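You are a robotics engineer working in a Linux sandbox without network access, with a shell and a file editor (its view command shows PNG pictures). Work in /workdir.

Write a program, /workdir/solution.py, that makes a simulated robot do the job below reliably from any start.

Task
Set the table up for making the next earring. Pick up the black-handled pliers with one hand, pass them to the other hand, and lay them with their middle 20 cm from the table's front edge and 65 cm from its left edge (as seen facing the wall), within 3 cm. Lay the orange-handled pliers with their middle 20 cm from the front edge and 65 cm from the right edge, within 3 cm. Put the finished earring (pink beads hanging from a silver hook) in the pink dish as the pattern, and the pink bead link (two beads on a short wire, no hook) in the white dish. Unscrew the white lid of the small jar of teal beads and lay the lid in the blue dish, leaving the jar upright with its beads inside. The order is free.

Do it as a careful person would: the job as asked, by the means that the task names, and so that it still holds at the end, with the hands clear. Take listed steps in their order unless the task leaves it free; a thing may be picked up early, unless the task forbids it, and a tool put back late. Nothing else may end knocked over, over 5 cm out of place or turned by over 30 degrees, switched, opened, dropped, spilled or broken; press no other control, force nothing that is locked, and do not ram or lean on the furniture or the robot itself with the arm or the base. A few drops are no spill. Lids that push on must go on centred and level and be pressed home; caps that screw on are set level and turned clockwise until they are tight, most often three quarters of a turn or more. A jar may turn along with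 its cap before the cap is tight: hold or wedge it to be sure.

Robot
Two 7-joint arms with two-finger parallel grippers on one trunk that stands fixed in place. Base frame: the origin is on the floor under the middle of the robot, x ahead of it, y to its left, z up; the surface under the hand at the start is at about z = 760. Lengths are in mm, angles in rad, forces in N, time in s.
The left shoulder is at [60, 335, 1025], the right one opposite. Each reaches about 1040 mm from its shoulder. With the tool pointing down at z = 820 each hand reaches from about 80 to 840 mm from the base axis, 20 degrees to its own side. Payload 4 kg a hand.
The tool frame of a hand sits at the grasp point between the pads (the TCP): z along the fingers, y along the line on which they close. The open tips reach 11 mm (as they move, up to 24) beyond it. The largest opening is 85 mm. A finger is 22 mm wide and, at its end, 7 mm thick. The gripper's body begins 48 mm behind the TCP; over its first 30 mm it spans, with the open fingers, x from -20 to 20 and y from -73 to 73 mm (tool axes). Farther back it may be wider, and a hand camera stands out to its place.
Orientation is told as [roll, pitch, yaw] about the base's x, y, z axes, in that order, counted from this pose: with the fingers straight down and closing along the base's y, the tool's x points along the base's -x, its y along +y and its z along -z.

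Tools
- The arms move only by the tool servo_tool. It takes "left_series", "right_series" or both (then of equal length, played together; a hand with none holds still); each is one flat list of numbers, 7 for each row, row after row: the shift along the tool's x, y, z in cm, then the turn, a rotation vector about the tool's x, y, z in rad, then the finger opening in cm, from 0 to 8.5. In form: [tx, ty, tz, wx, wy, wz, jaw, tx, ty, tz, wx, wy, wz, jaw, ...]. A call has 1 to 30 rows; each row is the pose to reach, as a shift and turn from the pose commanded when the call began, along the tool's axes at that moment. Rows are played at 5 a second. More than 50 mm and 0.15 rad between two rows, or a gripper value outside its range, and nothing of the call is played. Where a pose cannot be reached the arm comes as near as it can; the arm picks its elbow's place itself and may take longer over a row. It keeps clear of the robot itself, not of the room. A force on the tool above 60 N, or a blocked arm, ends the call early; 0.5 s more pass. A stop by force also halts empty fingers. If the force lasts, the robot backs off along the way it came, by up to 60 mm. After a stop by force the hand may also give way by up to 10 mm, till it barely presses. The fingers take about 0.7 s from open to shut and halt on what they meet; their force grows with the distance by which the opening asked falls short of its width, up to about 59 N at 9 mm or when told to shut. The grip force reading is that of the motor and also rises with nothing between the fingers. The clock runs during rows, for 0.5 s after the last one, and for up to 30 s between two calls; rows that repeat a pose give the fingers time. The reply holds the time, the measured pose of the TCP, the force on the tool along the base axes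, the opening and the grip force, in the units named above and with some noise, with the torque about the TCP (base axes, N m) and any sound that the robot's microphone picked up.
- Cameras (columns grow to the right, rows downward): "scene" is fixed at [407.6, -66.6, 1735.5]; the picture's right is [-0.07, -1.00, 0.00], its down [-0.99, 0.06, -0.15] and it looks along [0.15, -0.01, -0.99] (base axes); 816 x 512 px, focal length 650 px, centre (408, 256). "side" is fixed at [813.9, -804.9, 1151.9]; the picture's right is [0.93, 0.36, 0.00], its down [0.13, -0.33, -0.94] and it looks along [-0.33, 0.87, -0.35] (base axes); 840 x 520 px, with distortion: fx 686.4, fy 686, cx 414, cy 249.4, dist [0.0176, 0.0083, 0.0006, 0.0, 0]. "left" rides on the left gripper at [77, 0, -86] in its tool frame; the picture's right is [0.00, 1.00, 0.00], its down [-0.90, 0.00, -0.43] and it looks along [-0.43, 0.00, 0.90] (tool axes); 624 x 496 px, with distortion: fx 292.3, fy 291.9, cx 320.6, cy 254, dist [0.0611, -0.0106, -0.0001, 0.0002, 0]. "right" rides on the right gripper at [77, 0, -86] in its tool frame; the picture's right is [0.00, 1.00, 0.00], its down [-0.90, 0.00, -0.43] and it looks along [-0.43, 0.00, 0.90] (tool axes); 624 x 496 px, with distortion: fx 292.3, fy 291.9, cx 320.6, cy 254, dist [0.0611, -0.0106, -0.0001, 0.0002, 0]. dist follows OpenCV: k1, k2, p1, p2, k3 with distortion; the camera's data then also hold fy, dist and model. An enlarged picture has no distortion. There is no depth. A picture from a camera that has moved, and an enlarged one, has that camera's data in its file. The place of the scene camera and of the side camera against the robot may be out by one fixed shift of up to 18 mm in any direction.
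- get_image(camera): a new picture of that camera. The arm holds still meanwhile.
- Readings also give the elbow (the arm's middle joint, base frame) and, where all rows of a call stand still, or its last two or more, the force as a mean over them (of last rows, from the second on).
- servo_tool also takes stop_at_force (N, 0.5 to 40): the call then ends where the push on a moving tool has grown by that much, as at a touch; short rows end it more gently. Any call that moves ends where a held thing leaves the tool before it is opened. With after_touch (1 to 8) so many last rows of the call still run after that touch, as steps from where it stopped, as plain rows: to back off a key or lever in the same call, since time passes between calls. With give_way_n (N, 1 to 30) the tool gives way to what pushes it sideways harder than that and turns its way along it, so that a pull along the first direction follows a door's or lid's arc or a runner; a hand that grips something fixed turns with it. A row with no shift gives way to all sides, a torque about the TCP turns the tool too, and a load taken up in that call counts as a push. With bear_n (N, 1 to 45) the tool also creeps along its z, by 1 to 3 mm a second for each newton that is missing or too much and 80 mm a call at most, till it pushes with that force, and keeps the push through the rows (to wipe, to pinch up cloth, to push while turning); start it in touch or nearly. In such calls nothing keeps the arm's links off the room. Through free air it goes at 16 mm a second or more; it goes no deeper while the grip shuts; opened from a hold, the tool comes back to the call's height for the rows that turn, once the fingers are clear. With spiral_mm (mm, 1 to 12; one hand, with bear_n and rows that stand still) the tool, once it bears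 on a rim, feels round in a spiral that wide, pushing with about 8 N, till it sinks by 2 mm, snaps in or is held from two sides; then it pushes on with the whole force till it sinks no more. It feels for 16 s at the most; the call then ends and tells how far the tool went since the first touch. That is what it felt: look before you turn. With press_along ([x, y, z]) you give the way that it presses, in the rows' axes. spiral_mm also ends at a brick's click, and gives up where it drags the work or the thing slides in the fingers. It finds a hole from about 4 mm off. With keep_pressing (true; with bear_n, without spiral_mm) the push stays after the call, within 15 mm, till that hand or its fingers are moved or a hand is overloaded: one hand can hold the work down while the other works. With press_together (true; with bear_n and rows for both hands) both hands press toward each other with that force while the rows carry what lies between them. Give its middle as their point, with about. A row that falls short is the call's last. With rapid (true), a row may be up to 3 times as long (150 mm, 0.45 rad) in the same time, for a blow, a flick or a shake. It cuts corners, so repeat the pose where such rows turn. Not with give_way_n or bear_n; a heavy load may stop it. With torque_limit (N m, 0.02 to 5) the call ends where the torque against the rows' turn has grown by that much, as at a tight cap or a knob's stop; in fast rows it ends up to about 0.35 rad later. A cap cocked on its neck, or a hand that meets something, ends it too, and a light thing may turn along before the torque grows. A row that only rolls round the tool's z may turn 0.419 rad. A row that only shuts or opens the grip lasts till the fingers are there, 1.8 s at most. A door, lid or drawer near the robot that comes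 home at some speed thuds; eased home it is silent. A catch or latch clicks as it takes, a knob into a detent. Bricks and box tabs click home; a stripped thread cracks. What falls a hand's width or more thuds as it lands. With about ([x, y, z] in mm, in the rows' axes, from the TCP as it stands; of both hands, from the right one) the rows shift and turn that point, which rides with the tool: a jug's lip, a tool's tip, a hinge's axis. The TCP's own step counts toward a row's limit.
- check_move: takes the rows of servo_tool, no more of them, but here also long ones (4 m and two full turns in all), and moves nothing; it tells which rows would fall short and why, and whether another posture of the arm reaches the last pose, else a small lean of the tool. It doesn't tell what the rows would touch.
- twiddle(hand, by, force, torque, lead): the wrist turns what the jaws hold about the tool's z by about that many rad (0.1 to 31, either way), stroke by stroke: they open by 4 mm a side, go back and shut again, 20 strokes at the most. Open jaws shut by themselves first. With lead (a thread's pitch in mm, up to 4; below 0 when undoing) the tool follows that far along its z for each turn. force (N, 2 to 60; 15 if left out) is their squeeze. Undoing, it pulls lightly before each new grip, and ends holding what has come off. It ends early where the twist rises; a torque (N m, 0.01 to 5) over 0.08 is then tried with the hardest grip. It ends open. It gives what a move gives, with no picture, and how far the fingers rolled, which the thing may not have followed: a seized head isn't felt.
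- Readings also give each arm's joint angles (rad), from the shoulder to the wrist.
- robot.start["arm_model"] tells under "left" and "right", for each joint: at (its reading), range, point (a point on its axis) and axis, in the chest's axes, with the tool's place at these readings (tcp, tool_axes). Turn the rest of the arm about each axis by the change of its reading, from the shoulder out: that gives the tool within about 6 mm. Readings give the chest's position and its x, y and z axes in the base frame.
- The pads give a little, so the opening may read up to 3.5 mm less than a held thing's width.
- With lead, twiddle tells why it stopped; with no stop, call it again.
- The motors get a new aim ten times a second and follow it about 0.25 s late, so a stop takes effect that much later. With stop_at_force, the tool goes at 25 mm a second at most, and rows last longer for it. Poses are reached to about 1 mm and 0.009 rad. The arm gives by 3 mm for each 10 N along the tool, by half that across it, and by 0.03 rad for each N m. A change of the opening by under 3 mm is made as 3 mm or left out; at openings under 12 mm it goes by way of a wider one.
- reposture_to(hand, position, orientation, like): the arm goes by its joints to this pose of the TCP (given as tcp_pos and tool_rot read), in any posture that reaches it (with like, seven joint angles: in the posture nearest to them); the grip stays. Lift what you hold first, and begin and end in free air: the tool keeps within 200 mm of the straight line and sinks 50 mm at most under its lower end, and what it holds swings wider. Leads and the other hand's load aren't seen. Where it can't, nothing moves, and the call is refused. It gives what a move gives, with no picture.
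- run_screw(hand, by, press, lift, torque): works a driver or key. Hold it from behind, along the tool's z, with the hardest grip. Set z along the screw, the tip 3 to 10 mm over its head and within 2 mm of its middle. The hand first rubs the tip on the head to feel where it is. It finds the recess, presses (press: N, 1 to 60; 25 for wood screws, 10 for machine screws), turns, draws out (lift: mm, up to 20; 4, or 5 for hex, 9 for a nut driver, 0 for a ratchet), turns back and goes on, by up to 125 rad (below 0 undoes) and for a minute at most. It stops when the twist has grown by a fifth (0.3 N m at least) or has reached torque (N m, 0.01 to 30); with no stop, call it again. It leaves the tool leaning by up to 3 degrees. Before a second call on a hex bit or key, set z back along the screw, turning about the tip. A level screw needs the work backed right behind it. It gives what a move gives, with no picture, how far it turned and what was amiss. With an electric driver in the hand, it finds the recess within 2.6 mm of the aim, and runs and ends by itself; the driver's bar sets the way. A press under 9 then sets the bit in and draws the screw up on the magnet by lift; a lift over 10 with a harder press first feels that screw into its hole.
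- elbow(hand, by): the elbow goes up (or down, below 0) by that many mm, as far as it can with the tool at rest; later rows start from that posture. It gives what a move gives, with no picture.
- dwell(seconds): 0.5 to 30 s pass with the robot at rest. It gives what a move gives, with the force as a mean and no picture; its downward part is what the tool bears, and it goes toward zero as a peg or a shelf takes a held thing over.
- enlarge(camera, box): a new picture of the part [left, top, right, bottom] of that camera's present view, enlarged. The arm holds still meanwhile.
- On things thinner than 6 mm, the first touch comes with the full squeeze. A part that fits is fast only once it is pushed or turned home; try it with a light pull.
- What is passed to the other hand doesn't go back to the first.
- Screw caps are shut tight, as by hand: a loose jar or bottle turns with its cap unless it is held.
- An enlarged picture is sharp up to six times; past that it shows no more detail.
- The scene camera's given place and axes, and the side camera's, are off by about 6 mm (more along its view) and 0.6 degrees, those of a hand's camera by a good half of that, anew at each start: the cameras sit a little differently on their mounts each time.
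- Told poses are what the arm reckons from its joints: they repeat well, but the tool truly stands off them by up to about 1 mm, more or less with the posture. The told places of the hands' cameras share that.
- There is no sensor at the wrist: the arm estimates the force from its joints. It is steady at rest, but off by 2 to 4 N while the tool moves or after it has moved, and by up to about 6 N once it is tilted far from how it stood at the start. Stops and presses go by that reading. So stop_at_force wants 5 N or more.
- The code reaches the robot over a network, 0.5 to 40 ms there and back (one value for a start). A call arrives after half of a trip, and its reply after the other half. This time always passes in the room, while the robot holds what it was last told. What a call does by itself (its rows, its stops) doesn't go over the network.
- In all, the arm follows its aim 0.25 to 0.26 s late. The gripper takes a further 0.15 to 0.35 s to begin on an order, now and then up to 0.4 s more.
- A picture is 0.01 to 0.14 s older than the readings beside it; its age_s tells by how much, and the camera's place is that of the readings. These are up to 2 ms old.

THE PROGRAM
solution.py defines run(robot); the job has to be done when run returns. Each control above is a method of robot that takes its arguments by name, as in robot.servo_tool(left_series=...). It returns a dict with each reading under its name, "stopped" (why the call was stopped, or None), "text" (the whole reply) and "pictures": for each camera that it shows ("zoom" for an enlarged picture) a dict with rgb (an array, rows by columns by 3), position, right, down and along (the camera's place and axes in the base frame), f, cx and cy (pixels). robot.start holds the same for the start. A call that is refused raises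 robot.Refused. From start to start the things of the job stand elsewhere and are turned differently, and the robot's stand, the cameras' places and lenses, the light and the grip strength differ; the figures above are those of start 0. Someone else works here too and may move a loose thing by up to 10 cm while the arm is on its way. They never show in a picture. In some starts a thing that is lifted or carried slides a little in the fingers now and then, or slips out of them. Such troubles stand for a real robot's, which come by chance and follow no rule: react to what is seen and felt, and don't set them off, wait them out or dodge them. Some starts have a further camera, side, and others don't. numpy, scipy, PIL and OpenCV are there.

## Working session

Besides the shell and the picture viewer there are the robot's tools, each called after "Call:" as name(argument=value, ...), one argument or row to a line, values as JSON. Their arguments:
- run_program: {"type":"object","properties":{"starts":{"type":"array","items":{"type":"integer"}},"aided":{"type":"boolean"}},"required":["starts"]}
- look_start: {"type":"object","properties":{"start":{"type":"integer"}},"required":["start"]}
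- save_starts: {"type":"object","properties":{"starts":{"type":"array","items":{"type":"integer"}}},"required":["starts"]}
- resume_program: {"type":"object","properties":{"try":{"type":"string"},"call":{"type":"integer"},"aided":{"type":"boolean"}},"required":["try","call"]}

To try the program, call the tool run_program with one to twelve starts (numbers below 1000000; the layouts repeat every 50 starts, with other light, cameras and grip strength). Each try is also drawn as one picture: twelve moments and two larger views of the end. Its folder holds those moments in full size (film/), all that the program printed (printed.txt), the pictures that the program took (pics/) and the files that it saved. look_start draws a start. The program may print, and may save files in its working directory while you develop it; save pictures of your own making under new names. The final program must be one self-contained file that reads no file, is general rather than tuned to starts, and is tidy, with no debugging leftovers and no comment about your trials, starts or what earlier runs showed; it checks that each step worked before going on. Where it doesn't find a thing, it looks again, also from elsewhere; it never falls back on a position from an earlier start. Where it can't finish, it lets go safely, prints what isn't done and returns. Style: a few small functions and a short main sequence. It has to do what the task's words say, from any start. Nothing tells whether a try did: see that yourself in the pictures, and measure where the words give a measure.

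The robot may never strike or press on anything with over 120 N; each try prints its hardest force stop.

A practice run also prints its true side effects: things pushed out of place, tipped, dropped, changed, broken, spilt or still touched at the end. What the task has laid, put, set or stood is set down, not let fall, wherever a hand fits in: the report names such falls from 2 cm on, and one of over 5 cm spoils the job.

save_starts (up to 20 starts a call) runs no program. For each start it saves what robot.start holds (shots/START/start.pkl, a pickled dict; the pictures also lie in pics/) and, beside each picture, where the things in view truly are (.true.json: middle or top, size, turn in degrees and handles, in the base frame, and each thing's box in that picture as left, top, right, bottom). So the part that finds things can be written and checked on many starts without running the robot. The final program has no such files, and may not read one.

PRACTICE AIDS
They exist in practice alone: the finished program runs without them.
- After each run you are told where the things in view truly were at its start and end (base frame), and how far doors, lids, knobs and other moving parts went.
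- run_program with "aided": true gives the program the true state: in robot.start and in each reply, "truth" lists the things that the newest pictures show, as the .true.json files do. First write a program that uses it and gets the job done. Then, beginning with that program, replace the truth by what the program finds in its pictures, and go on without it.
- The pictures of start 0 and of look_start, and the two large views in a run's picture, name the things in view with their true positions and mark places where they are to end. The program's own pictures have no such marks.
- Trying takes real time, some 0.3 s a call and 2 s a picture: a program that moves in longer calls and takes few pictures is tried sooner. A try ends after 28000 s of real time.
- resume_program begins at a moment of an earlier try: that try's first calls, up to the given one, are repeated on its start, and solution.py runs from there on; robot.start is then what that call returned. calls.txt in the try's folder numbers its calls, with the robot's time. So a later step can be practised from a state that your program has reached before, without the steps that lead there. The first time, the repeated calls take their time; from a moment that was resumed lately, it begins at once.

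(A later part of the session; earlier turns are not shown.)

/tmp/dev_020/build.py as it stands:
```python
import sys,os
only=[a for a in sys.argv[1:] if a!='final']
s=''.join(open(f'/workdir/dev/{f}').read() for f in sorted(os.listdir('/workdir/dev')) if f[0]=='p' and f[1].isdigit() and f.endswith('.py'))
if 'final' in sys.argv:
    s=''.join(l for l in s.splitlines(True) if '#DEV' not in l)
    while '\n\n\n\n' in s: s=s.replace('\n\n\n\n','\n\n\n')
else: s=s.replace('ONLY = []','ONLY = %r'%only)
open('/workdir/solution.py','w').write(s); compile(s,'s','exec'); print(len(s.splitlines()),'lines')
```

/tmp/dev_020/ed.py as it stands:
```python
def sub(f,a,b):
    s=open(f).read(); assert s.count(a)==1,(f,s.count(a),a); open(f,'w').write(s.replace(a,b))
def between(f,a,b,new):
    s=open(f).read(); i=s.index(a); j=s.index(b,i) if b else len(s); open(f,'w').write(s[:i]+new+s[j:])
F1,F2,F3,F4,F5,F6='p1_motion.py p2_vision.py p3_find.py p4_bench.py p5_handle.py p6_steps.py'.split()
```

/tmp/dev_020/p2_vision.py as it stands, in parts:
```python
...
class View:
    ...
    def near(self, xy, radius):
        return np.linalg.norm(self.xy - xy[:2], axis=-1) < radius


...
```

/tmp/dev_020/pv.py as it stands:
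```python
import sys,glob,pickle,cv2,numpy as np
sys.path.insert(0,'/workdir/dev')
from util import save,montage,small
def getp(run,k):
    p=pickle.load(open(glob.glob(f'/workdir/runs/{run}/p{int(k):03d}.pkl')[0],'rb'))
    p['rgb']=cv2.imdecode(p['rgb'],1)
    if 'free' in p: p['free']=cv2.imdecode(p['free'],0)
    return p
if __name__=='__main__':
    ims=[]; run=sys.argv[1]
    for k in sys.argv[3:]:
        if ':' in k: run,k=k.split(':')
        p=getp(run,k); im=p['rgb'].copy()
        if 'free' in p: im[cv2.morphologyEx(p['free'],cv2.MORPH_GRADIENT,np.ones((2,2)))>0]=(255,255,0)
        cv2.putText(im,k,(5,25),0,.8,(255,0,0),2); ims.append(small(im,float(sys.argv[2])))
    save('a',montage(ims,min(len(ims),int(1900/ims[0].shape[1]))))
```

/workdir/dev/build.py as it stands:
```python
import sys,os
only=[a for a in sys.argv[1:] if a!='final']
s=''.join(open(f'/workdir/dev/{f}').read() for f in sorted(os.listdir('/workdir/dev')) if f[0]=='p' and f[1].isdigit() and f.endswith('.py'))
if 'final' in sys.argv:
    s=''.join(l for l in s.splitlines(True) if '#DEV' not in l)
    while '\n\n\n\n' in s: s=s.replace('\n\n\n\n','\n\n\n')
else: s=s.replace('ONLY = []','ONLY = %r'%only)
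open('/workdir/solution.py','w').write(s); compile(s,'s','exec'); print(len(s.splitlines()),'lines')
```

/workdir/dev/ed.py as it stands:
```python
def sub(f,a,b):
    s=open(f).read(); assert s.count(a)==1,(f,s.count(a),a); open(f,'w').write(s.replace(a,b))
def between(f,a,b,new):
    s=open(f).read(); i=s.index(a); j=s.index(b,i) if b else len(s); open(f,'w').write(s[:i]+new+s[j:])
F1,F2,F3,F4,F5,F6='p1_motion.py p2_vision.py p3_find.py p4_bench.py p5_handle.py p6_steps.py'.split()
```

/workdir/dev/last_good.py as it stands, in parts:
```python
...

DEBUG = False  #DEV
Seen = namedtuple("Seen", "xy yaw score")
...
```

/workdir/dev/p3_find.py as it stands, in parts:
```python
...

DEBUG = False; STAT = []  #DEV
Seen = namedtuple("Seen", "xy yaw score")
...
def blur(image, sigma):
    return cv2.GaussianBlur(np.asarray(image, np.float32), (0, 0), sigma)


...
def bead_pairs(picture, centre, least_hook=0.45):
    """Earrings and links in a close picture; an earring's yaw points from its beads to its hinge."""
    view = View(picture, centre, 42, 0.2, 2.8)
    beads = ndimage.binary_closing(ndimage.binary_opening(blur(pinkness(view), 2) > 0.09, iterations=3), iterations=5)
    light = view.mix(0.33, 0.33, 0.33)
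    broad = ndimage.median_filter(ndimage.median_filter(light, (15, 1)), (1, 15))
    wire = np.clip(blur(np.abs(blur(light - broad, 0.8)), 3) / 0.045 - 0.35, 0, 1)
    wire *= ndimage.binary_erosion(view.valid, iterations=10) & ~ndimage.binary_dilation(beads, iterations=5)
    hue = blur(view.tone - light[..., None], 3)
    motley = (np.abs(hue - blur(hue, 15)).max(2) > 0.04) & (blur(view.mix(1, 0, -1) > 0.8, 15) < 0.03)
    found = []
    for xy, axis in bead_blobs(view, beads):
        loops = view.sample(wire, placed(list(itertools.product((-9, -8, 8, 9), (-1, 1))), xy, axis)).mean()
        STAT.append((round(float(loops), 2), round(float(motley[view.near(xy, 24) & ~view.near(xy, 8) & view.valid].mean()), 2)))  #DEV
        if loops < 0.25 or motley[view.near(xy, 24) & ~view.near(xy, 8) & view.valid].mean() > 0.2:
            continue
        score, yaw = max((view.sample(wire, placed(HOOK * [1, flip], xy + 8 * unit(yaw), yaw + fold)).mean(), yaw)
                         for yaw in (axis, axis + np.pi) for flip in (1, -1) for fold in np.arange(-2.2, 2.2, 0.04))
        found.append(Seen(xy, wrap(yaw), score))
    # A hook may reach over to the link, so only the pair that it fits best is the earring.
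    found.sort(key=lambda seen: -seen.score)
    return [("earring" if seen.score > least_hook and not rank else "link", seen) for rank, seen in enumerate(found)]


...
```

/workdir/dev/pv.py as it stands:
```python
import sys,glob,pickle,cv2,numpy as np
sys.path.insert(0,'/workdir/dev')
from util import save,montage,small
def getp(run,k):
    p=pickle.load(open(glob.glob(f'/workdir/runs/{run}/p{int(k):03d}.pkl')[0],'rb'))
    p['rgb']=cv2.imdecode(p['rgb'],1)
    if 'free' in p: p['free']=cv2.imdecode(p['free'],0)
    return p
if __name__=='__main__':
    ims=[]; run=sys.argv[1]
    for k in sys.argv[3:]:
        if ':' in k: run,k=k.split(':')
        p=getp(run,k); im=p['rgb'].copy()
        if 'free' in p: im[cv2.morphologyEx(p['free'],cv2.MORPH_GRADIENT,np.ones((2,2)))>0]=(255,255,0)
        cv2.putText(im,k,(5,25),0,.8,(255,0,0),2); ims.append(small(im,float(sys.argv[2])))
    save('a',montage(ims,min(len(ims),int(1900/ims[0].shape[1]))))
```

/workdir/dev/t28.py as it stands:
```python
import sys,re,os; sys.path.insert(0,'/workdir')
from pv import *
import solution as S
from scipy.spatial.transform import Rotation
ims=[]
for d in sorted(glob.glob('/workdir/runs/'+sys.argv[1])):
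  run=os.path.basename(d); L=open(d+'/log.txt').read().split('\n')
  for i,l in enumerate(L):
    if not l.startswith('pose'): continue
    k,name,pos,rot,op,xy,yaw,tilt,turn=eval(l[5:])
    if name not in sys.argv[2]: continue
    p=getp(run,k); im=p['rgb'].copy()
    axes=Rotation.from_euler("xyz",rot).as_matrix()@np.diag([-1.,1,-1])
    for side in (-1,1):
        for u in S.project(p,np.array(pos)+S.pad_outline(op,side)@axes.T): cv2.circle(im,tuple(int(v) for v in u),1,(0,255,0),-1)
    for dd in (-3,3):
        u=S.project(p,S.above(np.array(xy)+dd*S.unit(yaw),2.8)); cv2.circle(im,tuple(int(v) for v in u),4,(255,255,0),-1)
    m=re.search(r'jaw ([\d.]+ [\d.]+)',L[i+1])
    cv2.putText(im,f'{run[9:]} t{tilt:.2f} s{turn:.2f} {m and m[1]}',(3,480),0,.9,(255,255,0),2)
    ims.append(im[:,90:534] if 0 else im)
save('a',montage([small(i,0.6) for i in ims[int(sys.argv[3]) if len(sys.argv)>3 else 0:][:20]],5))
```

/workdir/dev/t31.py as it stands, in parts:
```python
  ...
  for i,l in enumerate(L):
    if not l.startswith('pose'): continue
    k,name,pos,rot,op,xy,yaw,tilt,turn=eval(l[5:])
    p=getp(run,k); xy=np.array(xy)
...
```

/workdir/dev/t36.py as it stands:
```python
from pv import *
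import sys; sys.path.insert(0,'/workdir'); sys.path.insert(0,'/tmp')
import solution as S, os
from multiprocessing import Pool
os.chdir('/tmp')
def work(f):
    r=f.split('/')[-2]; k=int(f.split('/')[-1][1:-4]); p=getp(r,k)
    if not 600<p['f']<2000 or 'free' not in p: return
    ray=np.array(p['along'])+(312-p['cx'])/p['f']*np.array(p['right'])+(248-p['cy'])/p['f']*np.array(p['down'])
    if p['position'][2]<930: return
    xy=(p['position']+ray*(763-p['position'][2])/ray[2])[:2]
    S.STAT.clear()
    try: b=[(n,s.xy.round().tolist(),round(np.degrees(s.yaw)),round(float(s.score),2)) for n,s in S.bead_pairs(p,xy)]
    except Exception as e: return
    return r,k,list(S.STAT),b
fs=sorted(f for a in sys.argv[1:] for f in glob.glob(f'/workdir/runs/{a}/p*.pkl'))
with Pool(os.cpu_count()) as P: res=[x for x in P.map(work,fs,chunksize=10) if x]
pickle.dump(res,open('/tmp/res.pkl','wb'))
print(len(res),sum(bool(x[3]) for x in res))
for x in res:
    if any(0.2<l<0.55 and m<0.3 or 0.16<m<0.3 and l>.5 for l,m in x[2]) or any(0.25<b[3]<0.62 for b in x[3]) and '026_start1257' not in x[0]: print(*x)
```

```bash
cd /workdir/dev; cat > e3.py <<'E'
from ed import *
between(F3,"    broad = ","    wire *=",'''    wire = np.clip(blur(np.abs(blur(light, 0.8) - blur(light, 4)), 3) / 0.05 - 0.3, 0, 1)
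''')
E
python e3.py; python build.py; sed -i "s/    if any(0.2<l<0.55.*/    if any(0.2<l<0.65 and m<0.3 or 0.16<m<0.3 and l>.5 for l,m in x[2]) or len(x[3])>1: print(*x)/" t36.py
time timeout 570 python t36.py "034*" "035*" "036*" "022*" "026*" "030*" | cut -c1-150; python pv.py 022_start1372 0.7 12 022_start262:13 036_start2212:13 034_start809:84
```

```text
1440 lines
1108 684
022_start1257 55 [(0.28, 0.2), (0.27, 0.25)] []
022_start1372 12 [(0.47, 0.0), (1.0, 0.0)] [('link', [725.0, 158.0], 137, 0.21), ('link', [744.0, 194.0], -156, 0.03)]
022_start1372 13 [(1.0, 0.0), (0.75, 0.0)] [('earring', [726.0, 157.0], 129, 1.0), ('link', [744.0, 194.0], -156, 0.02)]
022_start1372 15 [(1.0, 0.0), (0.62, 0.0)] [('earring', [725.0, 157.0], 130, 0.99), ('link', [743.0, 194.0], -155, 0.02)]
022_start1429 28 [(0.46, 0.24)] []
022_start1429 32 [(0.32, 0.11), (0.25, 0.14)] [('link', [806.0, 349.0], 90, 0.41), ('link', [806.0, 364.0], 107, 0.37)]
022_start1429 64 [(0.62, 0.0)] [('link', [694.0, 145.0], 20, 0.06)]
022_start1429 110 [(0.31, 0.27)] []
022_start1485 31 [(0.62, 0.0)] [('link', [679.0, -140.0], -24, 0.1)]
022_start262 13 [(0.47, 0.0)] [('earring', [596.0, 54.0], 160, 0.67)]
022_start919 13 [(0.25, 0.29)] []
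022_start919 14 [(0.25, 0.29)] []
022_start919 15 [(0.29, 0.29)] []
026_start1763 29 [(0.45, 0.0)] [('link', [510.0, -232.0], 124, 0.04)]
026_start1763 56 [(0.6, 0.0)] [('link', [510.0, -232.0], 124, 0.03)]
026_start1865 29 [(0.64, 0.0)] [('link', [566.0, -243.0], 122, 0.03)]
026_start1865 56 [(0.64, 0.0)] [('link', [566.0, -243.0], 122, 0.03)]
026_start2077 55 [(0.63, 0.0)] [('link', [601.0, -104.0], -46, 0.02)]
026_start2130 30 [(0.59, 0.0)] [('earring', [728.0, -171.0], 144, 0.9)]
026_start2130 64 [(0.59, 0.0)] [('earring', [728.0, -170.0], 138, 0.74)]
030_start2 13 [(0.33, 0.26)] []
030_start2 15 [(0.23, 0.25)] []
034_start2029 34 [(0.51, 0.0)] [('link', [631.0, -108.0], -45, 0.06)]
034_start2034 13 [(0.34, 0.23)] []
034_start809 84 [(0.63, 0.14)] [('link', [921.0, 324.0], 126, 0.27)]
034_start809 85 [(0.56, 0.14)] [('link', [922.0, 324.0], -54, 0.23)]
034_start809 147 [(0.46, 0.18), (0.25, 0.11)] [('link', [911.0, 361.0], -117, 0.44), ('link', [904.0, 346.0], 67, 0.29)]
034_start809 191 [(0.64, 0.0)] [('link', [544.0, -298.0], -46, 0.12)]
036_start2212 13 [(0.5, 0.0)] [('link', [593.0, 54.0], 156, 0.43)]
036_start2234 13 [(0.29, 0.21)] []
036_start2234 49 [(0.59, 0.0)] [('link', [519.0, 28.0], 31, 0.01)]
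real	2m7.274s
user	3m33.495s
sys	0m26.944s
```

View /workdir/view/a.png

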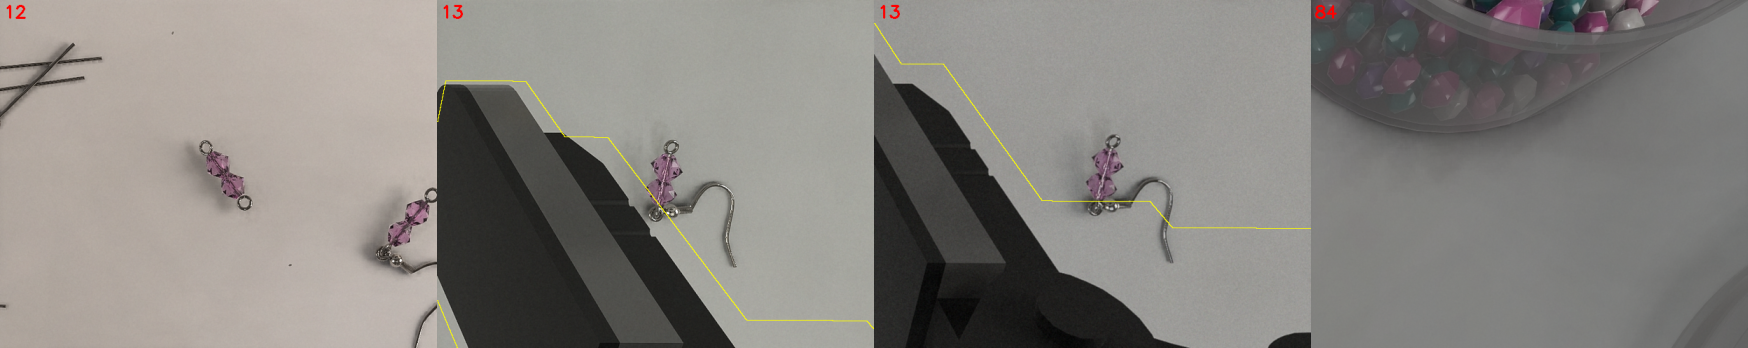

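```bash
cd /workdir/dev; cat > e3.py <<'E'
from ed import *
between(F3,"        STAT.append","            continue\n        score, yaw",'''        if loops < 0.25 + 4 * motley[view.near(xy, 24) & ~view.near(xy, 8) & view.valid].mean():
''')
sub(F3,"DEBUG = False; STAT = []  #DEV","DEBUG = False  #DEV")
E
python e3.py; python build.py; python t31.py "036*" | grep -v none; python t28.py "036*" earring
```

```text
1439 lines
0.0 2.4 True start2231 earring end vis -0.6 0.6 lat 0.3 z 0.6 5.6
0.0 7.8 True start2239 link end vis -1.0 -0.1 lat -0.3 z 0.3 5.7
0.0 8.8 True start2218 link  vis -0.2 -0.2 lat -0.4 z 0.3 6.0
0.0 9.3 True start2234 link  vis 0.7 0.8 lat 0.8 z 0.2 5.7
0.0 9.4 True start2204 link end vis -0.2 0.2 lat -0.4 z -0.7 5.7
0.0 10.0 True start2234 link end vis 0.0 0.2 lat 0.2 z 0.2 5.7
0.0 17.7 True start2234 earring  vis -1.4 0.4 lat 0.7 z 0.3 5.7
0.0 18.6 True start2204 earring  vis -0.0 0.1 lat -0.2 z -1.0 5.7
0.15 1.4 True start2234 link end vis -1.4 0.2 lat 1.0 z 0.1 5.7
0.15 3.2 True start2212 link end vis 0.1 0.2 lat 0.5 z 0.5 5.7
0.25 -1.8 True start2212 link  vis -4.1 -0.1 lat -0.6 z 8.1 5.7
0.25 2.3 True start2212 earring end vis -0.4 -0.0 lat -0.1 z 0.5 5.7
0.25 2.6 True start2231 link end vis -0.2 0.5 lat 1.3 z 0.1 5.2
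0.25 2.7 True start2218 link end vis 0.6 0.3 lat 0.3 z -0.0 5.5
0.25 2.8 True start2218 earring end vis 0.3 0.2 lat 0.9 z 0.1 5.5
0.35 -0.8 True start2204 link  vis -2.4 0.1 lat 1.1 z 7.3 5.7
0.35 1.1 True start2204 earring  vis -0.5 -0.2 lat -0.3 z -0.0 5.7
0.35 1.4 False start2231 link end vis -0.5 -0.1 lat 0.2 z 8.5 2.3
0.35 1.4 False start2231 link end vis -0.4 0.7 lat 1.0 z 7.2 2.9
0.35 1.7 True start2239 earring end vis -0.4 0.2 lat 0.2 z 0.1 5.7
0.45 0.9 True start2212 earring end vis -0.7 -0.7 lat -0.5 z -0.7 5.7
0.55 -0.4 False start2218 earring end vis -1.1 0.2 lat 0.1 z 10.5 3.5
0.55 1.5 True start2234 earring  vis 1.6 0.2 lat 0.6 z 9.1 5.7
0.65 -0.8 True start2231 earring end vis -0.3 0.2 lat 0.1 z 0.2 5.6
0.65 -0.6 False start2231 link end vis 0.1 0.1 lat -0.2 z 9.5 2.9
0.65 -0.4 False start2231 link end vis -0.0 0.3 lat 1.2 z 9.5 2.9
0.65 -0.1 False start2231 link end vis -0.1 0.5 lat 0.2 z 9.4 2.9
0.75 -0.5 False start2231 link  vis 0.2 0.4 lat 0.3 z 7.7 1.6
0.75 -0.3 False start2231 link  vis 0.3 1.0 lat 0.9 z 2.1 3.2
0.75 -0.3 True start2218 earring end vis 0.7 0.4 lat 0.5 z 9.2 6.0
```

View /workdir/view/a.png

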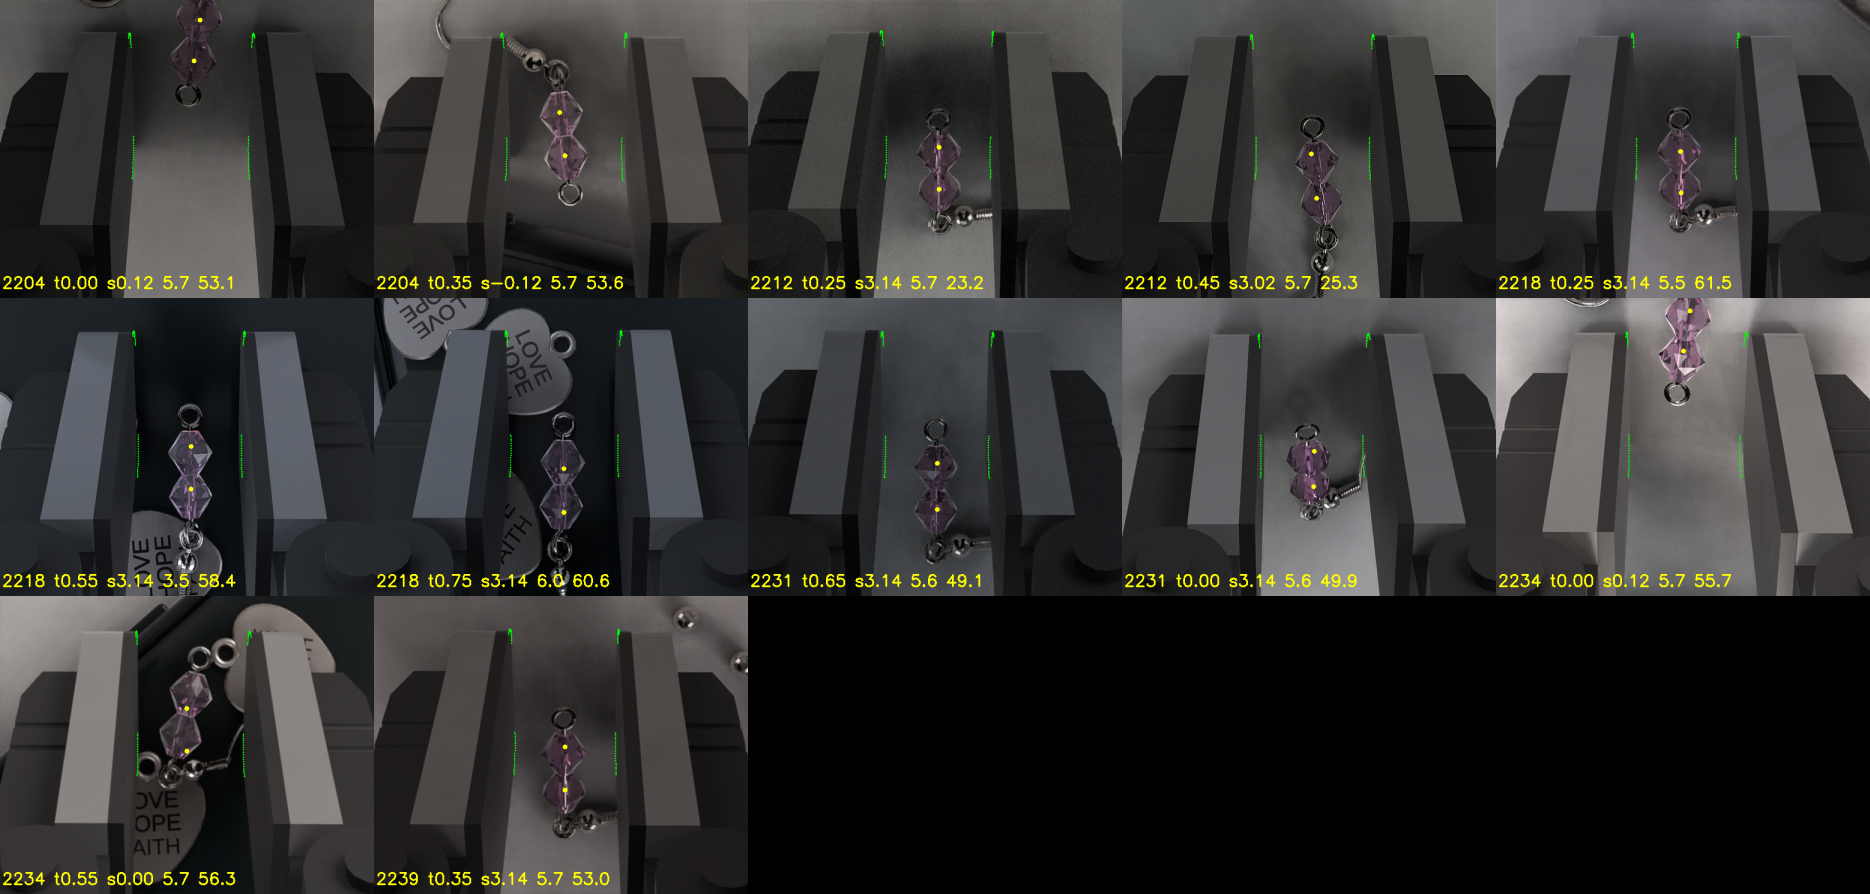

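```bash
cd /workdir/dev && python build.py && wc -l ../solution.py && cat build.py && ls
```

```text
1439 lines
1439 ../solution.py
import sys,os
only=[a for a in sys.argv[1:] if a!='final']
s=''.join(open(f'/workdir/dev/{f}').read() for f in sorted(os.listdir('/workdir/dev')) if f[0]=='p' and f[1].isdigit() and f.endswith('.py'))
if 'final' in sys.argv:
    s=''.join(l for l in s.splitlines(True) if '#DEV' not in l)
    while '\n\n\n\n' in s: s=s.replace('\n\n\n\n','\n\n\n')
else: s=s.replace('ONLY = []','ONLY = %r'%only)
open('/workdir/solution.py','w').write(s); compile(s,'s','exec'); print(len(s.splitlines()),'lines')
allpics.py
base.py
brief.sh
build.py
crop.py
e1.py
e2.py
e3.py
ed.py
env.py
exp1.py
exp2.py
exp3.py
exp4.py
exp5.py
gather.py
kin_test.py
last_good.py
lay.py
layouts.pkl
lg.sh
p1_motion.py
p2_vision.py
p3_find.py
p4_bench.py
p5_handle.py
p6_steps.py
pv.py
t1.py
t10.py
t11.py
t12.py
t13.py
t14.py
t15.py
t16.py
t17.py
t18.py
t19.py
t2.py
t20.py
t21.py
t22.py
t23.py
t24.py
t25.py
t26.py
t27.py
t27.txt
t28.py
t29.py
t3.py
t30.py
t31.py
t32.py
t33.py
t34.py
t35.py
t36.py
t4.py
t5.py
t6.py
t7.py
t8.py
t9.py
util.py
```

```bash
cd /workdir && sed -n 1,480p solution.py
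```

```text
"""Sets the table up for the next earring. Lengths in mm, angles in rad, base frame."""
import contextlib
import itertools
from collections import Counter, namedtuple

import cv2
import numpy as np
from scipy import ndimage
from scipy.optimize import least_squares, minimize
from scipy.spatial.transform import Rotation

TABLE = 760.0
UP = np.array([0.0, 0.0, 1.0])
UPPER_ARM, FOREARM, WRIST_TO_TCP, TRUNK_CLEARANCE = 420.8, 314.3, 309.5, 150.0
JOINT_LIMITS = np.array([3.05, 2.2, 3.05, 2.53, 3.05, 2.04, 3.05])
FINGERS_DOWN = np.diag([1.0, -1.0, -1.0])
OPEN = 85.0
PAD_CORNER = 4.0
# The wall cabinet overhangs the table from this far behind the front edge, at this height.
CABINET_FRONT, CABINET_BOTTOM = 638.0, 215.0


ONLY = []  #DEV
KEPT = [0]  #DEV
np.set_printoptions(suppress=True, precision=2, linewidth=200)  #DEV
def log(*a):  #DEV
    print(*a, file=open('log.txt', 'a'))  #DEV
def keep(p):  #DEV
    import pickle  #DEV
    KEPT[0] += 1; log('pic', KEPT[0])  #DEV
    q = dict(p, rgb=cv2.imencode('.png', p['rgb'])[1])  #DEV
    if 'free' in q: q['free'] = cv2.imencode('.png', q['free'])[1]  #DEV
    pickle.dump(q, open('p%03d.pkl' % KEPT[0], 'wb'))  #DEV


class Trouble(Exception):
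    """A step went wrong in a way that a fresh look and another try may mend."""


# ---------------------------------------------------------------- geometry

def unit(angle):
    return np.array([np.cos(angle), np.sin(angle)])


def bearing(v):
    return np.arctan2(v[1], v[0])


def wrap(angle):
    return (angle + np.pi) % (2 * np.pi) - np.pi


def placed(points, xy, yaw):
    """Points of a thing's own plane, with the thing at `xy` and turned by `yaw`."""
    return xy + np.asarray(points, float) @ np.array([unit(yaw), unit(yaw + np.pi / 2)])


def along(corners, count):
    """Evenly spaced points on a polyline."""
    corners = np.asarray(corners, float)
    run = np.r_[0, np.cumsum(np.linalg.norm(np.diff(corners, axis=0), axis=1))]
    return np.stack([np.interp(np.linspace(0, run[-1], count), run, c) for c in corners.T], 1)


def above(xy, height):
    """The points at this height over the table."""
    xy = np.asarray(xy, float)[..., :2]
    return np.concatenate([xy, np.broadcast_to(TABLE + height, xy.shape[:-1])[..., None]], -1)


def attitude(heading, tilt, roll=0.0):
    """Tool axes with the camera's side facing `heading` and the fingers leaning that way by `tilt`."""
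    return Rotation.from_euler("ZYX", [heading, -tilt, roll]).as_matrix() @ FINGERS_DOWN


def angles_of(axes):
    return Rotation.from_matrix(axes @ FINGERS_DOWN).as_euler("ZYX") * [1, -1, 1]


def alike(pose, other):
    return np.linalg.norm(pose[0] - other[0]) < 30 and np.abs(pose[1] - other[1]).max() < 0.3


def tip_reach(opening):
    """How far the fingertips stand beyond the TCP."""
    return np.sqrt(57.15 ** 2 - (opening / 2 - 5.6) ** 2) - 32.85


def hand_boxes(opening):
    """The hand as boxes (x, y, z ranges) in the tool frame, from the fingertips back."""
    tip, half = tip_reach(opening), opening / 2
    finger = [[(-11, 11), (half, half + 7), (tip - 38, tip)],
              [(-8, 8), (half + 7, half + 14), (tip - 38, tip - 6)],
              [(-14, 14), (half + 2, half + 31), (tip - 58, tip - 38)],
              [(-19.5, 19.5), (half, half + 13), (tip - 60, tip - 41)],
              [(-19.5, 19.5), (0, half + 8), (-84, tip - 60)],
              [(-10, 10), (half + 8, 62 + half / 4), (-95, tip - 56)]]
    mirrored = [[x, (-y[1], -y[0]), z] for x, y, z in finger]
    body = [[(-32, 32), (-42, 42), (-103, -63)], [(-54, 38), (-38, 38), (-230, -85)],
            [(38, 99), (-15, 15), (-125, -84)], [(38, 81), (-47, 47), (-166, -140)]]
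    return np.array(finger + mirrored + body, float)


def box_points(boxes, count):
    return np.array([list(itertools.product(*np.linspace(b[:, 0], b[:, 1], count, axis=1))) for b in boxes])


# ---------------------------------------------------------------- arms

WRIST = [(-48, 48), (-48, 48), (-360, -230)]
BULK = box_points(np.r_[hand_boxes(OPEN)[-4:], [WRIST]], 3).reshape(-1, 3)


def turned_over(wrist):
    """The other set of wrist angles that gives the same pose."""
    return wrap(wrist * [1, -1, 1] + [np.pi, 0, np.pi])


class Arm:
    def __init__(self, robot, name, readings):
        self.robot, self.name, self.readings = robot, name, readings
        self.side = 1 if name == "left" else -1
        self.shoulder = np.array([60.0, 335.0 * self.side, 1025.0])
        self.signs = np.array([-self.side, 1, self.side, 1, self.side, 1, self.side])
        self.jaw = OPEN
        self.mount = np.zeros(4)
        self.load = None
        self.barred = []
        self.cabinet = np.inf

    def read(self, what):
        return np.array(self.readings[f"{self.name}_{what}"])

    @property
    def position(self):
        return self.read("tcp_pos")

    @property
    def axes(self):
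        return Rotation.from_euler("xyz", self.read("tool_rot")).as_matrix() @ np.diag([-1.0, 1.0, -1.0])

    @property
    def pose(self):
        return self.position, self.axes

    @property
    def gripping(self):
        return self.read("grip_force") > 8

    def outward(self, point):
        return bearing(point[:2] - self.shoulder[:2])

    def ducked(self, position, axes):
        """The pose, drawn back as far as it takes to keep the hand clear of the wall cabinet."""
        x, _, z = (position + BULK @ axes.T).T
        over = np.max(x - self.cabinet - 2 * np.maximum(TABLE + CABINET_BOTTOM - z, 0), initial=0)
        return position - [over, 0, 0], axes

    def raised(self, position, axes):
        return self.ducked(above(position, max(position[2] - TABLE, 200)), axes)

    def posture(self, position, axes):
        """Joint angles for this pose with the elbow up and far from the limits, and the room left."""
        wrist = position - WRIST_TO_TCP * axes[:, 2]
        span = np.linalg.norm(wrist - self.shoulder)
        barred = any(alike((position, axes), pose) for pose in self.barred)
        if barred or wrist[0] < TRUNK_CLEARANCE or not 330 < span < UPPER_ARM + FOREARM - 8:
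            return None, -1.0
        line = (wrist - self.shoulder) / span
        out = np.cross(UP, line) / np.hypot(*line[:2])
        foot = (span ** 2 + UPPER_ARM ** 2 - FOREARM ** 2) / (2 * span)
        options = []
        for swivel in (0.3, 0.7, -0.1):
            off = np.cos(swivel) * np.cross(line, out) + np.sin(swivel) * self.side * out
            elbow = foot * line + np.sqrt(UPPER_ARM ** 2 - foot ** 2) * off
            upper, fore, hinge = elbow / UPPER_ARM, (span * line - elbow) / FOREARM, np.cross(off, line)
            frames = [np.stack([np.cross(hinge, z), hinge, z], 1) for z in (upper, fore)]
            first, last = Rotation.from_matrix([frames[0], frames[1].T @ axes * [-1, -1, 1]]).as_euler("ZYZ")
            for hand in (last, turned_over(last)):
                options.append(np.r_[first, np.arccos(upper @ fore), hand])
        room = [min(np.min(JOINT_LIMITS - np.abs(q)), 0.6) - 0.01 * k for k, q in enumerate(options)]
        return options[int(np.argmax(room))] * self.signs, max(room)

    def pose_at(self, joints):
        joints = joints * self.signs
        upper = Rotation.from_euler("ZYZ", joints[:3])
        fore = upper * Rotation.from_euler("Y", joints[3])
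        hand = fore * Rotation.from_euler("ZYZ", joints[4:])
        reach = upper.apply(UPPER_ARM * UP) + fore.apply(FOREARM * UP) + hand.apply(WRIST_TO_TCP * UP)
        return self.shoulder + reach, hand.as_matrix() * [-1, -1, 1]

    def rows(self, poses):
        """servo_tool's rows for (position, axes, opening) triples."""
        here, axes = self.position, self.axes
        rows, turn = [], np.zeros(3)
        for p, a, jaw in poses:
            short = Rotation.from_matrix(axes.T @ a).as_rotvec()
            long = short * (1 - 2 * np.pi / max(np.linalg.norm(short), 1e-9))
            turn = min(short, long, key=lambda v: np.linalg.norm(v - turn))
            rows += [*(axes.T @ (p - here) / 10), *turn, jaw / 10]
        return {f"{self.name}_series": [float(v) for v in rows]}

    def line(self, position, axes, step, winding=0, start=None):
        """Poses on the straight way to this one, at most `step` apart."""
        origin, first = (start or self.pose)[0], angles_of((start or self.pose)[1])
        turn = wrap(angles_of(axes) - first)
        turn[0] -= 2 * np.pi * winding * np.sign(turn[0])
        count = int(max(np.linalg.norm(position - origin) / step, np.linalg.norm(turn) / 0.13)) + 1
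        for count in (count, 2 * count, 4 * count):
            poses = [(*self.ducked(origin + t * (position - origin), attitude(*(first + t * turn))), self.jaw)
                     for t in np.arange(1, count + 1) / count]
            if np.linalg.norm(np.diff([origin] + [pose[0] for pose in poses], axis=0), axis=1).max() < 46:
                break
        return poses

    def sweep(self, position, axes):
        """Poses on the way that the joints would take, high over the table; it unwinds a twisted wrist."""
        high = self.raised(position, axes)
        here, there = self.read("joint angles"), self.posture(*high)[0]
        if there is None:
            return self.line(position, axes, 40.0)
        poses, error = [self.pose], self.position - self.pose_at(here)[0]
        for t in np.linspace(0, 1, 300):
            p, a = self.pose_at(here + t * (there - here))
            p, a = self.ducked(np.maximum(p + (1 - t) * error, [-np.inf, -np.inf, TABLE + 170]), a)
            if t == 1 or np.linalg.norm(p - poses[-1][0]) > 30 or np.linalg.norm(a - poses[-1][1]) > 0.14:
                poses.append((p, a, self.jaw))
        return poses[1:] + self.line(position, axes, 40.0, start=high)

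    def play(self, poses, **options):
        """Moves through the poses; tells whether a touch that was asked for ended the move."""
        for k in range(0, len(poses), 22):
            reply = self.robot.servo_tool(**self.rows(poses[k:k + 22]), **options)
            self.readings.update(reply)
            log('  %6.1f' % reply['clock'], self.name, self.position.round(1), (self.position - poses[k:k + 22][-1][0]).round(1), np.degrees(angles_of(self.axes)).round(), 'F', self.read('ft_force'), 'T', self.read('torque'), 'jaw', self.read('opening'), self.read('grip_force'), self.read('joint angles')[4:], reply['stopped'] or '', reply.get('sound', ''))  #DEV
            if reply["stopped"] and "as much as was asked" in reply["stopped"]:
                return True
            if reply["stopped"]:
                raise Trouble(reply["stopped"])
        return False

    def move(self, position, axes=None, step=30.0, **options):
        poses = self.line(position, self.axes if axes is None else axes, step)
        touched = self.play(poses + poses[-1:], **options)
        if not touched and np.linalg.norm(self.position - poses[-1][0]) > 8:
            self.barred.append(poses[-1][:2])
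            raise Trouble("the hand fell short")
        return touched

    def grip(self, opening):
        self.jaw = opening
        self.play([(self.position, self.axes, opening)] * 3)

    def holds(self, width):
        return self.gripping and max(width - 5, 5) < self.read("opening") < width + min(width / 2, 6)

    def in_reach(self, poses):
        text = self.robot.check_move(**self.rows(poses))["text"]
        if "fall short" in text: log('check', self.name, text)  #DEV
        return "fall short" not in text

    def follow(self, poses, sequel):
        """Takes this way if it is open; tells whether the hand got to its end and can go on from there."""
        if not self.in_reach(poses[::-1][::len(poses) // 20 + 1][::-1] + sequel):
            return False
        self.play(poses + poses[-1:])
        return alike(self.pose, poses[-1]) and (not sequel or self.in_reach(sequel))

    def travel(self, position, axes, then=()):
        """Goes through free air to a pose from which the poses `then` can follow."""
        sequel = [(p, a, self.jaw) for p, a in then]
        middle = (np.array([520.0, 50.0 + 220 * self.side, 990.0]), attitude(0.0, 0.2))
        for attempt in range(3):
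            if attempt:
                log('detour', attempt)  #DEV
                self.play(self.line(*self.raised(*self.pose), 40.0))
                if attempt == 2:
                    self.play(self.sweep(*middle))
                    self.unwind()
                if self.follow(self.sweep(position, axes), sequel):
                    return
            if any(self.follow(self.line(position, axes, 40.0, winding), sequel) for winding in (0, 1)):
                return
        self.barred.append((position, axes))
        raise Trouble("a pose is out of reach")

    def unwind(self):
        """Where the wrist has come to bend backward, straightens it, turns it over and returns to the pose."""
        joints = self.read("joint angles")
        poses = [(*self.pose_at(np.r_[joints[:5], bend, joints[6]]), self.jaw)
                 for bend in np.arange(joints[5], -0.3, 0.1)]
        if poses:
            self.play(poses + poses[-1:])
            joints = self.read("joint angles")
            with contextlib.suppress(self.robot.Refused):
                self.readings.update(self.robot.reposture_to(
                    hand=self.name, position=self.position.tolist(), orientation=self.read("tool_rot").tolist(),
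                    like=np.r_[joints[:4], turned_over(joints[4:])].tolist()))
            log('unwound', self.readings['clock'], joints, self.read('joint angles'), self.readings['stopped'])  #DEV
            self.play(poses[::-1] + poses[:1])

    def lower(self, position, slow_from=6.0, end=-6.0):
        """Goes down till it touches or is at `end`; gives the height reached. Heights count from `position`."""
        if self.position[2] > position[2] + 45:
            self.play(self.line(position + 40 * UP, self.axes, 30.0))
        quick = self.line(position + slow_from * UP, self.axes, 4.5)
        slow = [(position + height * UP, self.axes, self.jaw) for height in np.arange(slow_from - 1.3, end, -1.3)]
        self.play(quick + slow, stop_at_force=6)
        return self.position[2] - position[2]

    def rise(self, by):
        poses = self.line(self.position + by * UP, self.axes, 30.0)
        self.play(poses + poses[-1:])

    def solids(self):
        boxes = hand_boxes(self.read("opening")) + [-1.0, 1.0]
        return list(self.position + box_points(boxes, 4) @ self.axes.T)


# ---------------------------------------------------------------- pictures

def project(picture, points):
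    """Pixel (column, row) of base-frame points."""
    rays = points - picture["position"]
    flat = np.stack([rays @ picture["right"], rays @ picture["down"]], -1)
    flat /= np.maximum(rays @ picture["along"], 1.0)[..., None]
    k1, k2 = picture.get("dist", (0, 0))[:2]
    r2 = np.minimum((flat ** 2).sum(-1, keepdims=True), 3.0)
    focal = [picture["f"], picture.get("fy", picture["f"])]
    return flat * (1 + k1 * r2 + k2 * r2 ** 2) * focal + [picture["cx"] - 0.5, picture["cy"] - 0.5]


def remount(picture, mount):
    """The picture with its camera shifted along its own axes and rolled by `mount`."""
    axes = np.stack([picture["right"], picture["down"], picture["along"]], 1)
    right, down, _ = (axes @ Rotation.from_euler("z", mount[3]).as_matrix()).T
    return dict(picture, position=picture["position"] + axes @ mount[:3], right=right, down=down)


def uncovered(picture, solids):
    """Mask of the pixels that these convex solids, given as sets of points, leave free."""
    free = np.ones(picture["rgb"].shape[:2], np.uint8)
    for points in solids:
        if np.all((points - picture["position"]) @ picture["along"] > 1):
            cv2.fillConvexPoly(free, cv2.convexHull(project(picture, points).astype(np.int32)), 0)
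    return free


def pad_outline(opening, side):
    """The rounded end of a pad's inner face, in the tool frame."""
    arc = np.linspace(0, np.pi, 40)
    x = PAD_CORNER * np.cos(arc) + np.sign(np.cos(arc)) * (11 - PAD_CORNER)
    z = tip_reach(opening) - PAD_CORNER * (1 - np.sin(arc))
    return np.stack([x, np.full(40, side * opening / 2), z], 1)


def pad_pixels(picture):
    """Pixels of the dark pad face in an enlarged picture of a fingertip."""
    grey = cv2.GaussianBlur(picture["rgb"].mean(2), (0, 0), 1.2)
    dark, light = np.percentile(grey, [4, 75])
    labels, _ = ndimage.label(ndimage.binary_opening(grey < dark + 0.22 * (light - dark), iterations=3))
    sizes = np.bincount(labels.ravel())[1:]
    return np.argwhere(labels == 1 + np.argmax(sizes))[:, ::-1]


def fit_mount(pictures, position, axes, opening):
    """The camera's correction that puts both fingertips where they are seen."""
    def extremes(pixels, side):
        return np.array([pixels[:, 1].min(), (side * pixels[:, 0]).min()])

    seen = {side: extremes(pad_pixels(p), side) - 0.5 for side, p in pictures.items()}

    def errors(mount):
        return np.concatenate([
            extremes(project(remount(p, mount), position + pad_outline(opening, side) @ axes.T), side) - seen[side]
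            for side, p in pictures.items()])

    return least_squares(errors, np.zeros(4), x_scale=[1, 1, 1, 0.01]).x


class View:
    """A square of one level over the table as seen from above: rows run along x, columns along y.

    `tone` holds the logarithm of each colour against that of the bare table."""

    def __init__(self, picture, centre, radius, cell, height):
        steps = np.arange(-radius, radius + cell / 2, cell)
        self.cell, self.corner = cell, np.asarray(centre[:2]) - radius
        self.xy = centre[:2] + np.stack(np.meshgrid(steps, steps, indexing="ij"), -1)
        pixels = project(picture, above(self.xy, height)).astype(np.float32)
        free = picture.get("free", np.ones(picture["rgb"].shape[:2], np.uint8))
        self.valid = cv2.remap(free, pixels, None, cv2.INTER_NEAREST) > 0
        shrink = picture["f"] * cell / (picture["position"][2] - TABLE)
        rgb = cv2.GaussianBlur(picture["rgb"].astype(np.float32), (0, 0), max(0.4 * shrink, 0.5))
        self.tone = np.log(cv2.remap(rgb, pixels, None, cv2.INTER_LINEAR, borderMode=cv2.BORDER_REPLICATE) + 8)
        self.tone -= table_tone(picture["rgb"][free > 0])
        self.tone[~self.valid] = 0

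    def mix(self, red, green, blue):
        return self.tone @ np.float32([red, green, blue])

    def sample(self, image, xy):
        index = np.moveaxis((xy - self.corner) / self.cell, -1, 0)
        return ndimage.map_coordinates(image, index, order=1, mode="nearest")

    def near(self, xy, radius):
        return np.linalg.norm(self.xy - xy[:2], axis=-1) < radius


def table_tone(pixels):
    """The table is the commonest of the brighter colours."""
    tones = np.log(pixels.reshape(-1, 3)[::7].astype(np.float32) + 8)
    grey = tones.mean(1)
    return np.median(tones[grey > np.percentile(grey, 40)], 0)


# ---------------------------------------------------------------- recognising things

DEBUG = False  #DEV
Seen = namedtuple("Seen", "xy yaw score")
Pliers = namedtuple("Pliers", "handle nose middles colour")

# Pliers lie with the pivot at the origin and the nose along x; `handle` is the left one's centre line,
# and `middles` are the middle of the whole tool and that of the half that carries the pivot.
PLIERS = {
    "black pliers": Pliers(
        along([(-25, 20), (-34.5, 30), (-43.5, 36.5), (-53.5, 41.2), (-63.5, 44), (-74.5, 45.4), (-83, 45.2)], 16),
        30, np.array([(-30, 0), (-33, -21)]), (-0.33, -0.33, -0.33, 0.6)),
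    "orange pliers": Pliers(
        along([(-17, 11.8), (-27, 13.4), (-37, 17.5), (-47, 22), (-57, 25.8), (-67, 28), (-77, 28.8), (-83, 28.4)], 16),
        37, np.array([(-25, 0), (-25.5, -12)]), (1.0, -0.4, -0.6, 0.4))}
# The earring's hook from its hinge, which is 8 mm from the middle of the two beads.
HOOK = along([(3.5, 0), (8, 0), (10.5, 3), (13.8, 4.5), (16.6, 3.2), (17.4, -0.4), (16, -7.4), (17.5, -14.5)], 30)
BEADS, BEAD_WIDTH = {"earring": "pink dish", "link": "white dish"}, 5.7
DISHES = ("pink dish", "white dish", "blue dish")
DISH_RADIUS, DISH_HEIGHT, DISH_FLOOR = 39.5, 23.0, 3.0
LID_RADIUS, LID_HEIGHT, JAR_HEIGHT = 22.3, 12.0, 61.0


def blur(image, sigma):
    return cv2.GaussianBlur(np.asarray(image, np.float32), (0, 0), sigma)


def disc(radius):
    return cv2.getStructuringElement(cv2.MORPH_ELLIPSE, (2 * radius + 1,) * 2)


def grain(picture):
    """The size of a pixel on the table."""
    return float(np.clip((picture["position"][2] - TABLE) / picture["f"], 0.6, 1.5))


def peaks(view, score, least, apart):
    """The best places of a score map, as indices."""
    tops = np.argwhere((score > least) & (score == ndimage.maximum_filter(score, int(apart / view.cell))))
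    return sorted(map(tuple, tops), key=lambda k: -score[k])[:12]


def table_corner(picture, guess, side, radius):
    """The table's front corner on this side: where it is brighter than the floor along both edges."""
    view = View(picture, guess, radius + 150, 1.5, 0)
    light, inner = view.mix(0.33, 0.33, 0.33), ndimage.binary_erosion(view.valid, iterations=6)
    steps = []
    for axis, sign in ((0, 1), (1, -side)):
        step = sign * ndimage.gaussian_filter(light, 1.5, order=np.eye(2, dtype=int)[axis]) * inner
        inward = 1 if axis else -side
        mean = ndimage.uniform_filter1d(np.tanh(step / 0.1), 81, axis=1 - axis, origin=-40 * inward)
        steps.append(np.maximum(mean, 0))
    score = steps[0] * steps[1] * view.near(guess, radius)
    best = np.unravel_index(np.argmax(score), score.shape)
    log('corner', side, view.xy[best].round(1), score[best])  #DEV
    return view.xy[best] if score[best] > 0.05 else None


def rings(view, radius, least):
    """Circles of this radius, scored by the share of their rim that shows as a sharp edge."""
    tone = blur(view.tone, 0.7)
    slope = cv2.Sobel(tone, cv2.CV_32F, 0, 1) + 1j * cv2.Sobel(tone, cv2.CV_32F, 1, 0)
    inner = ndimage.binary_erosion(view.valid, iterations=4)
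```

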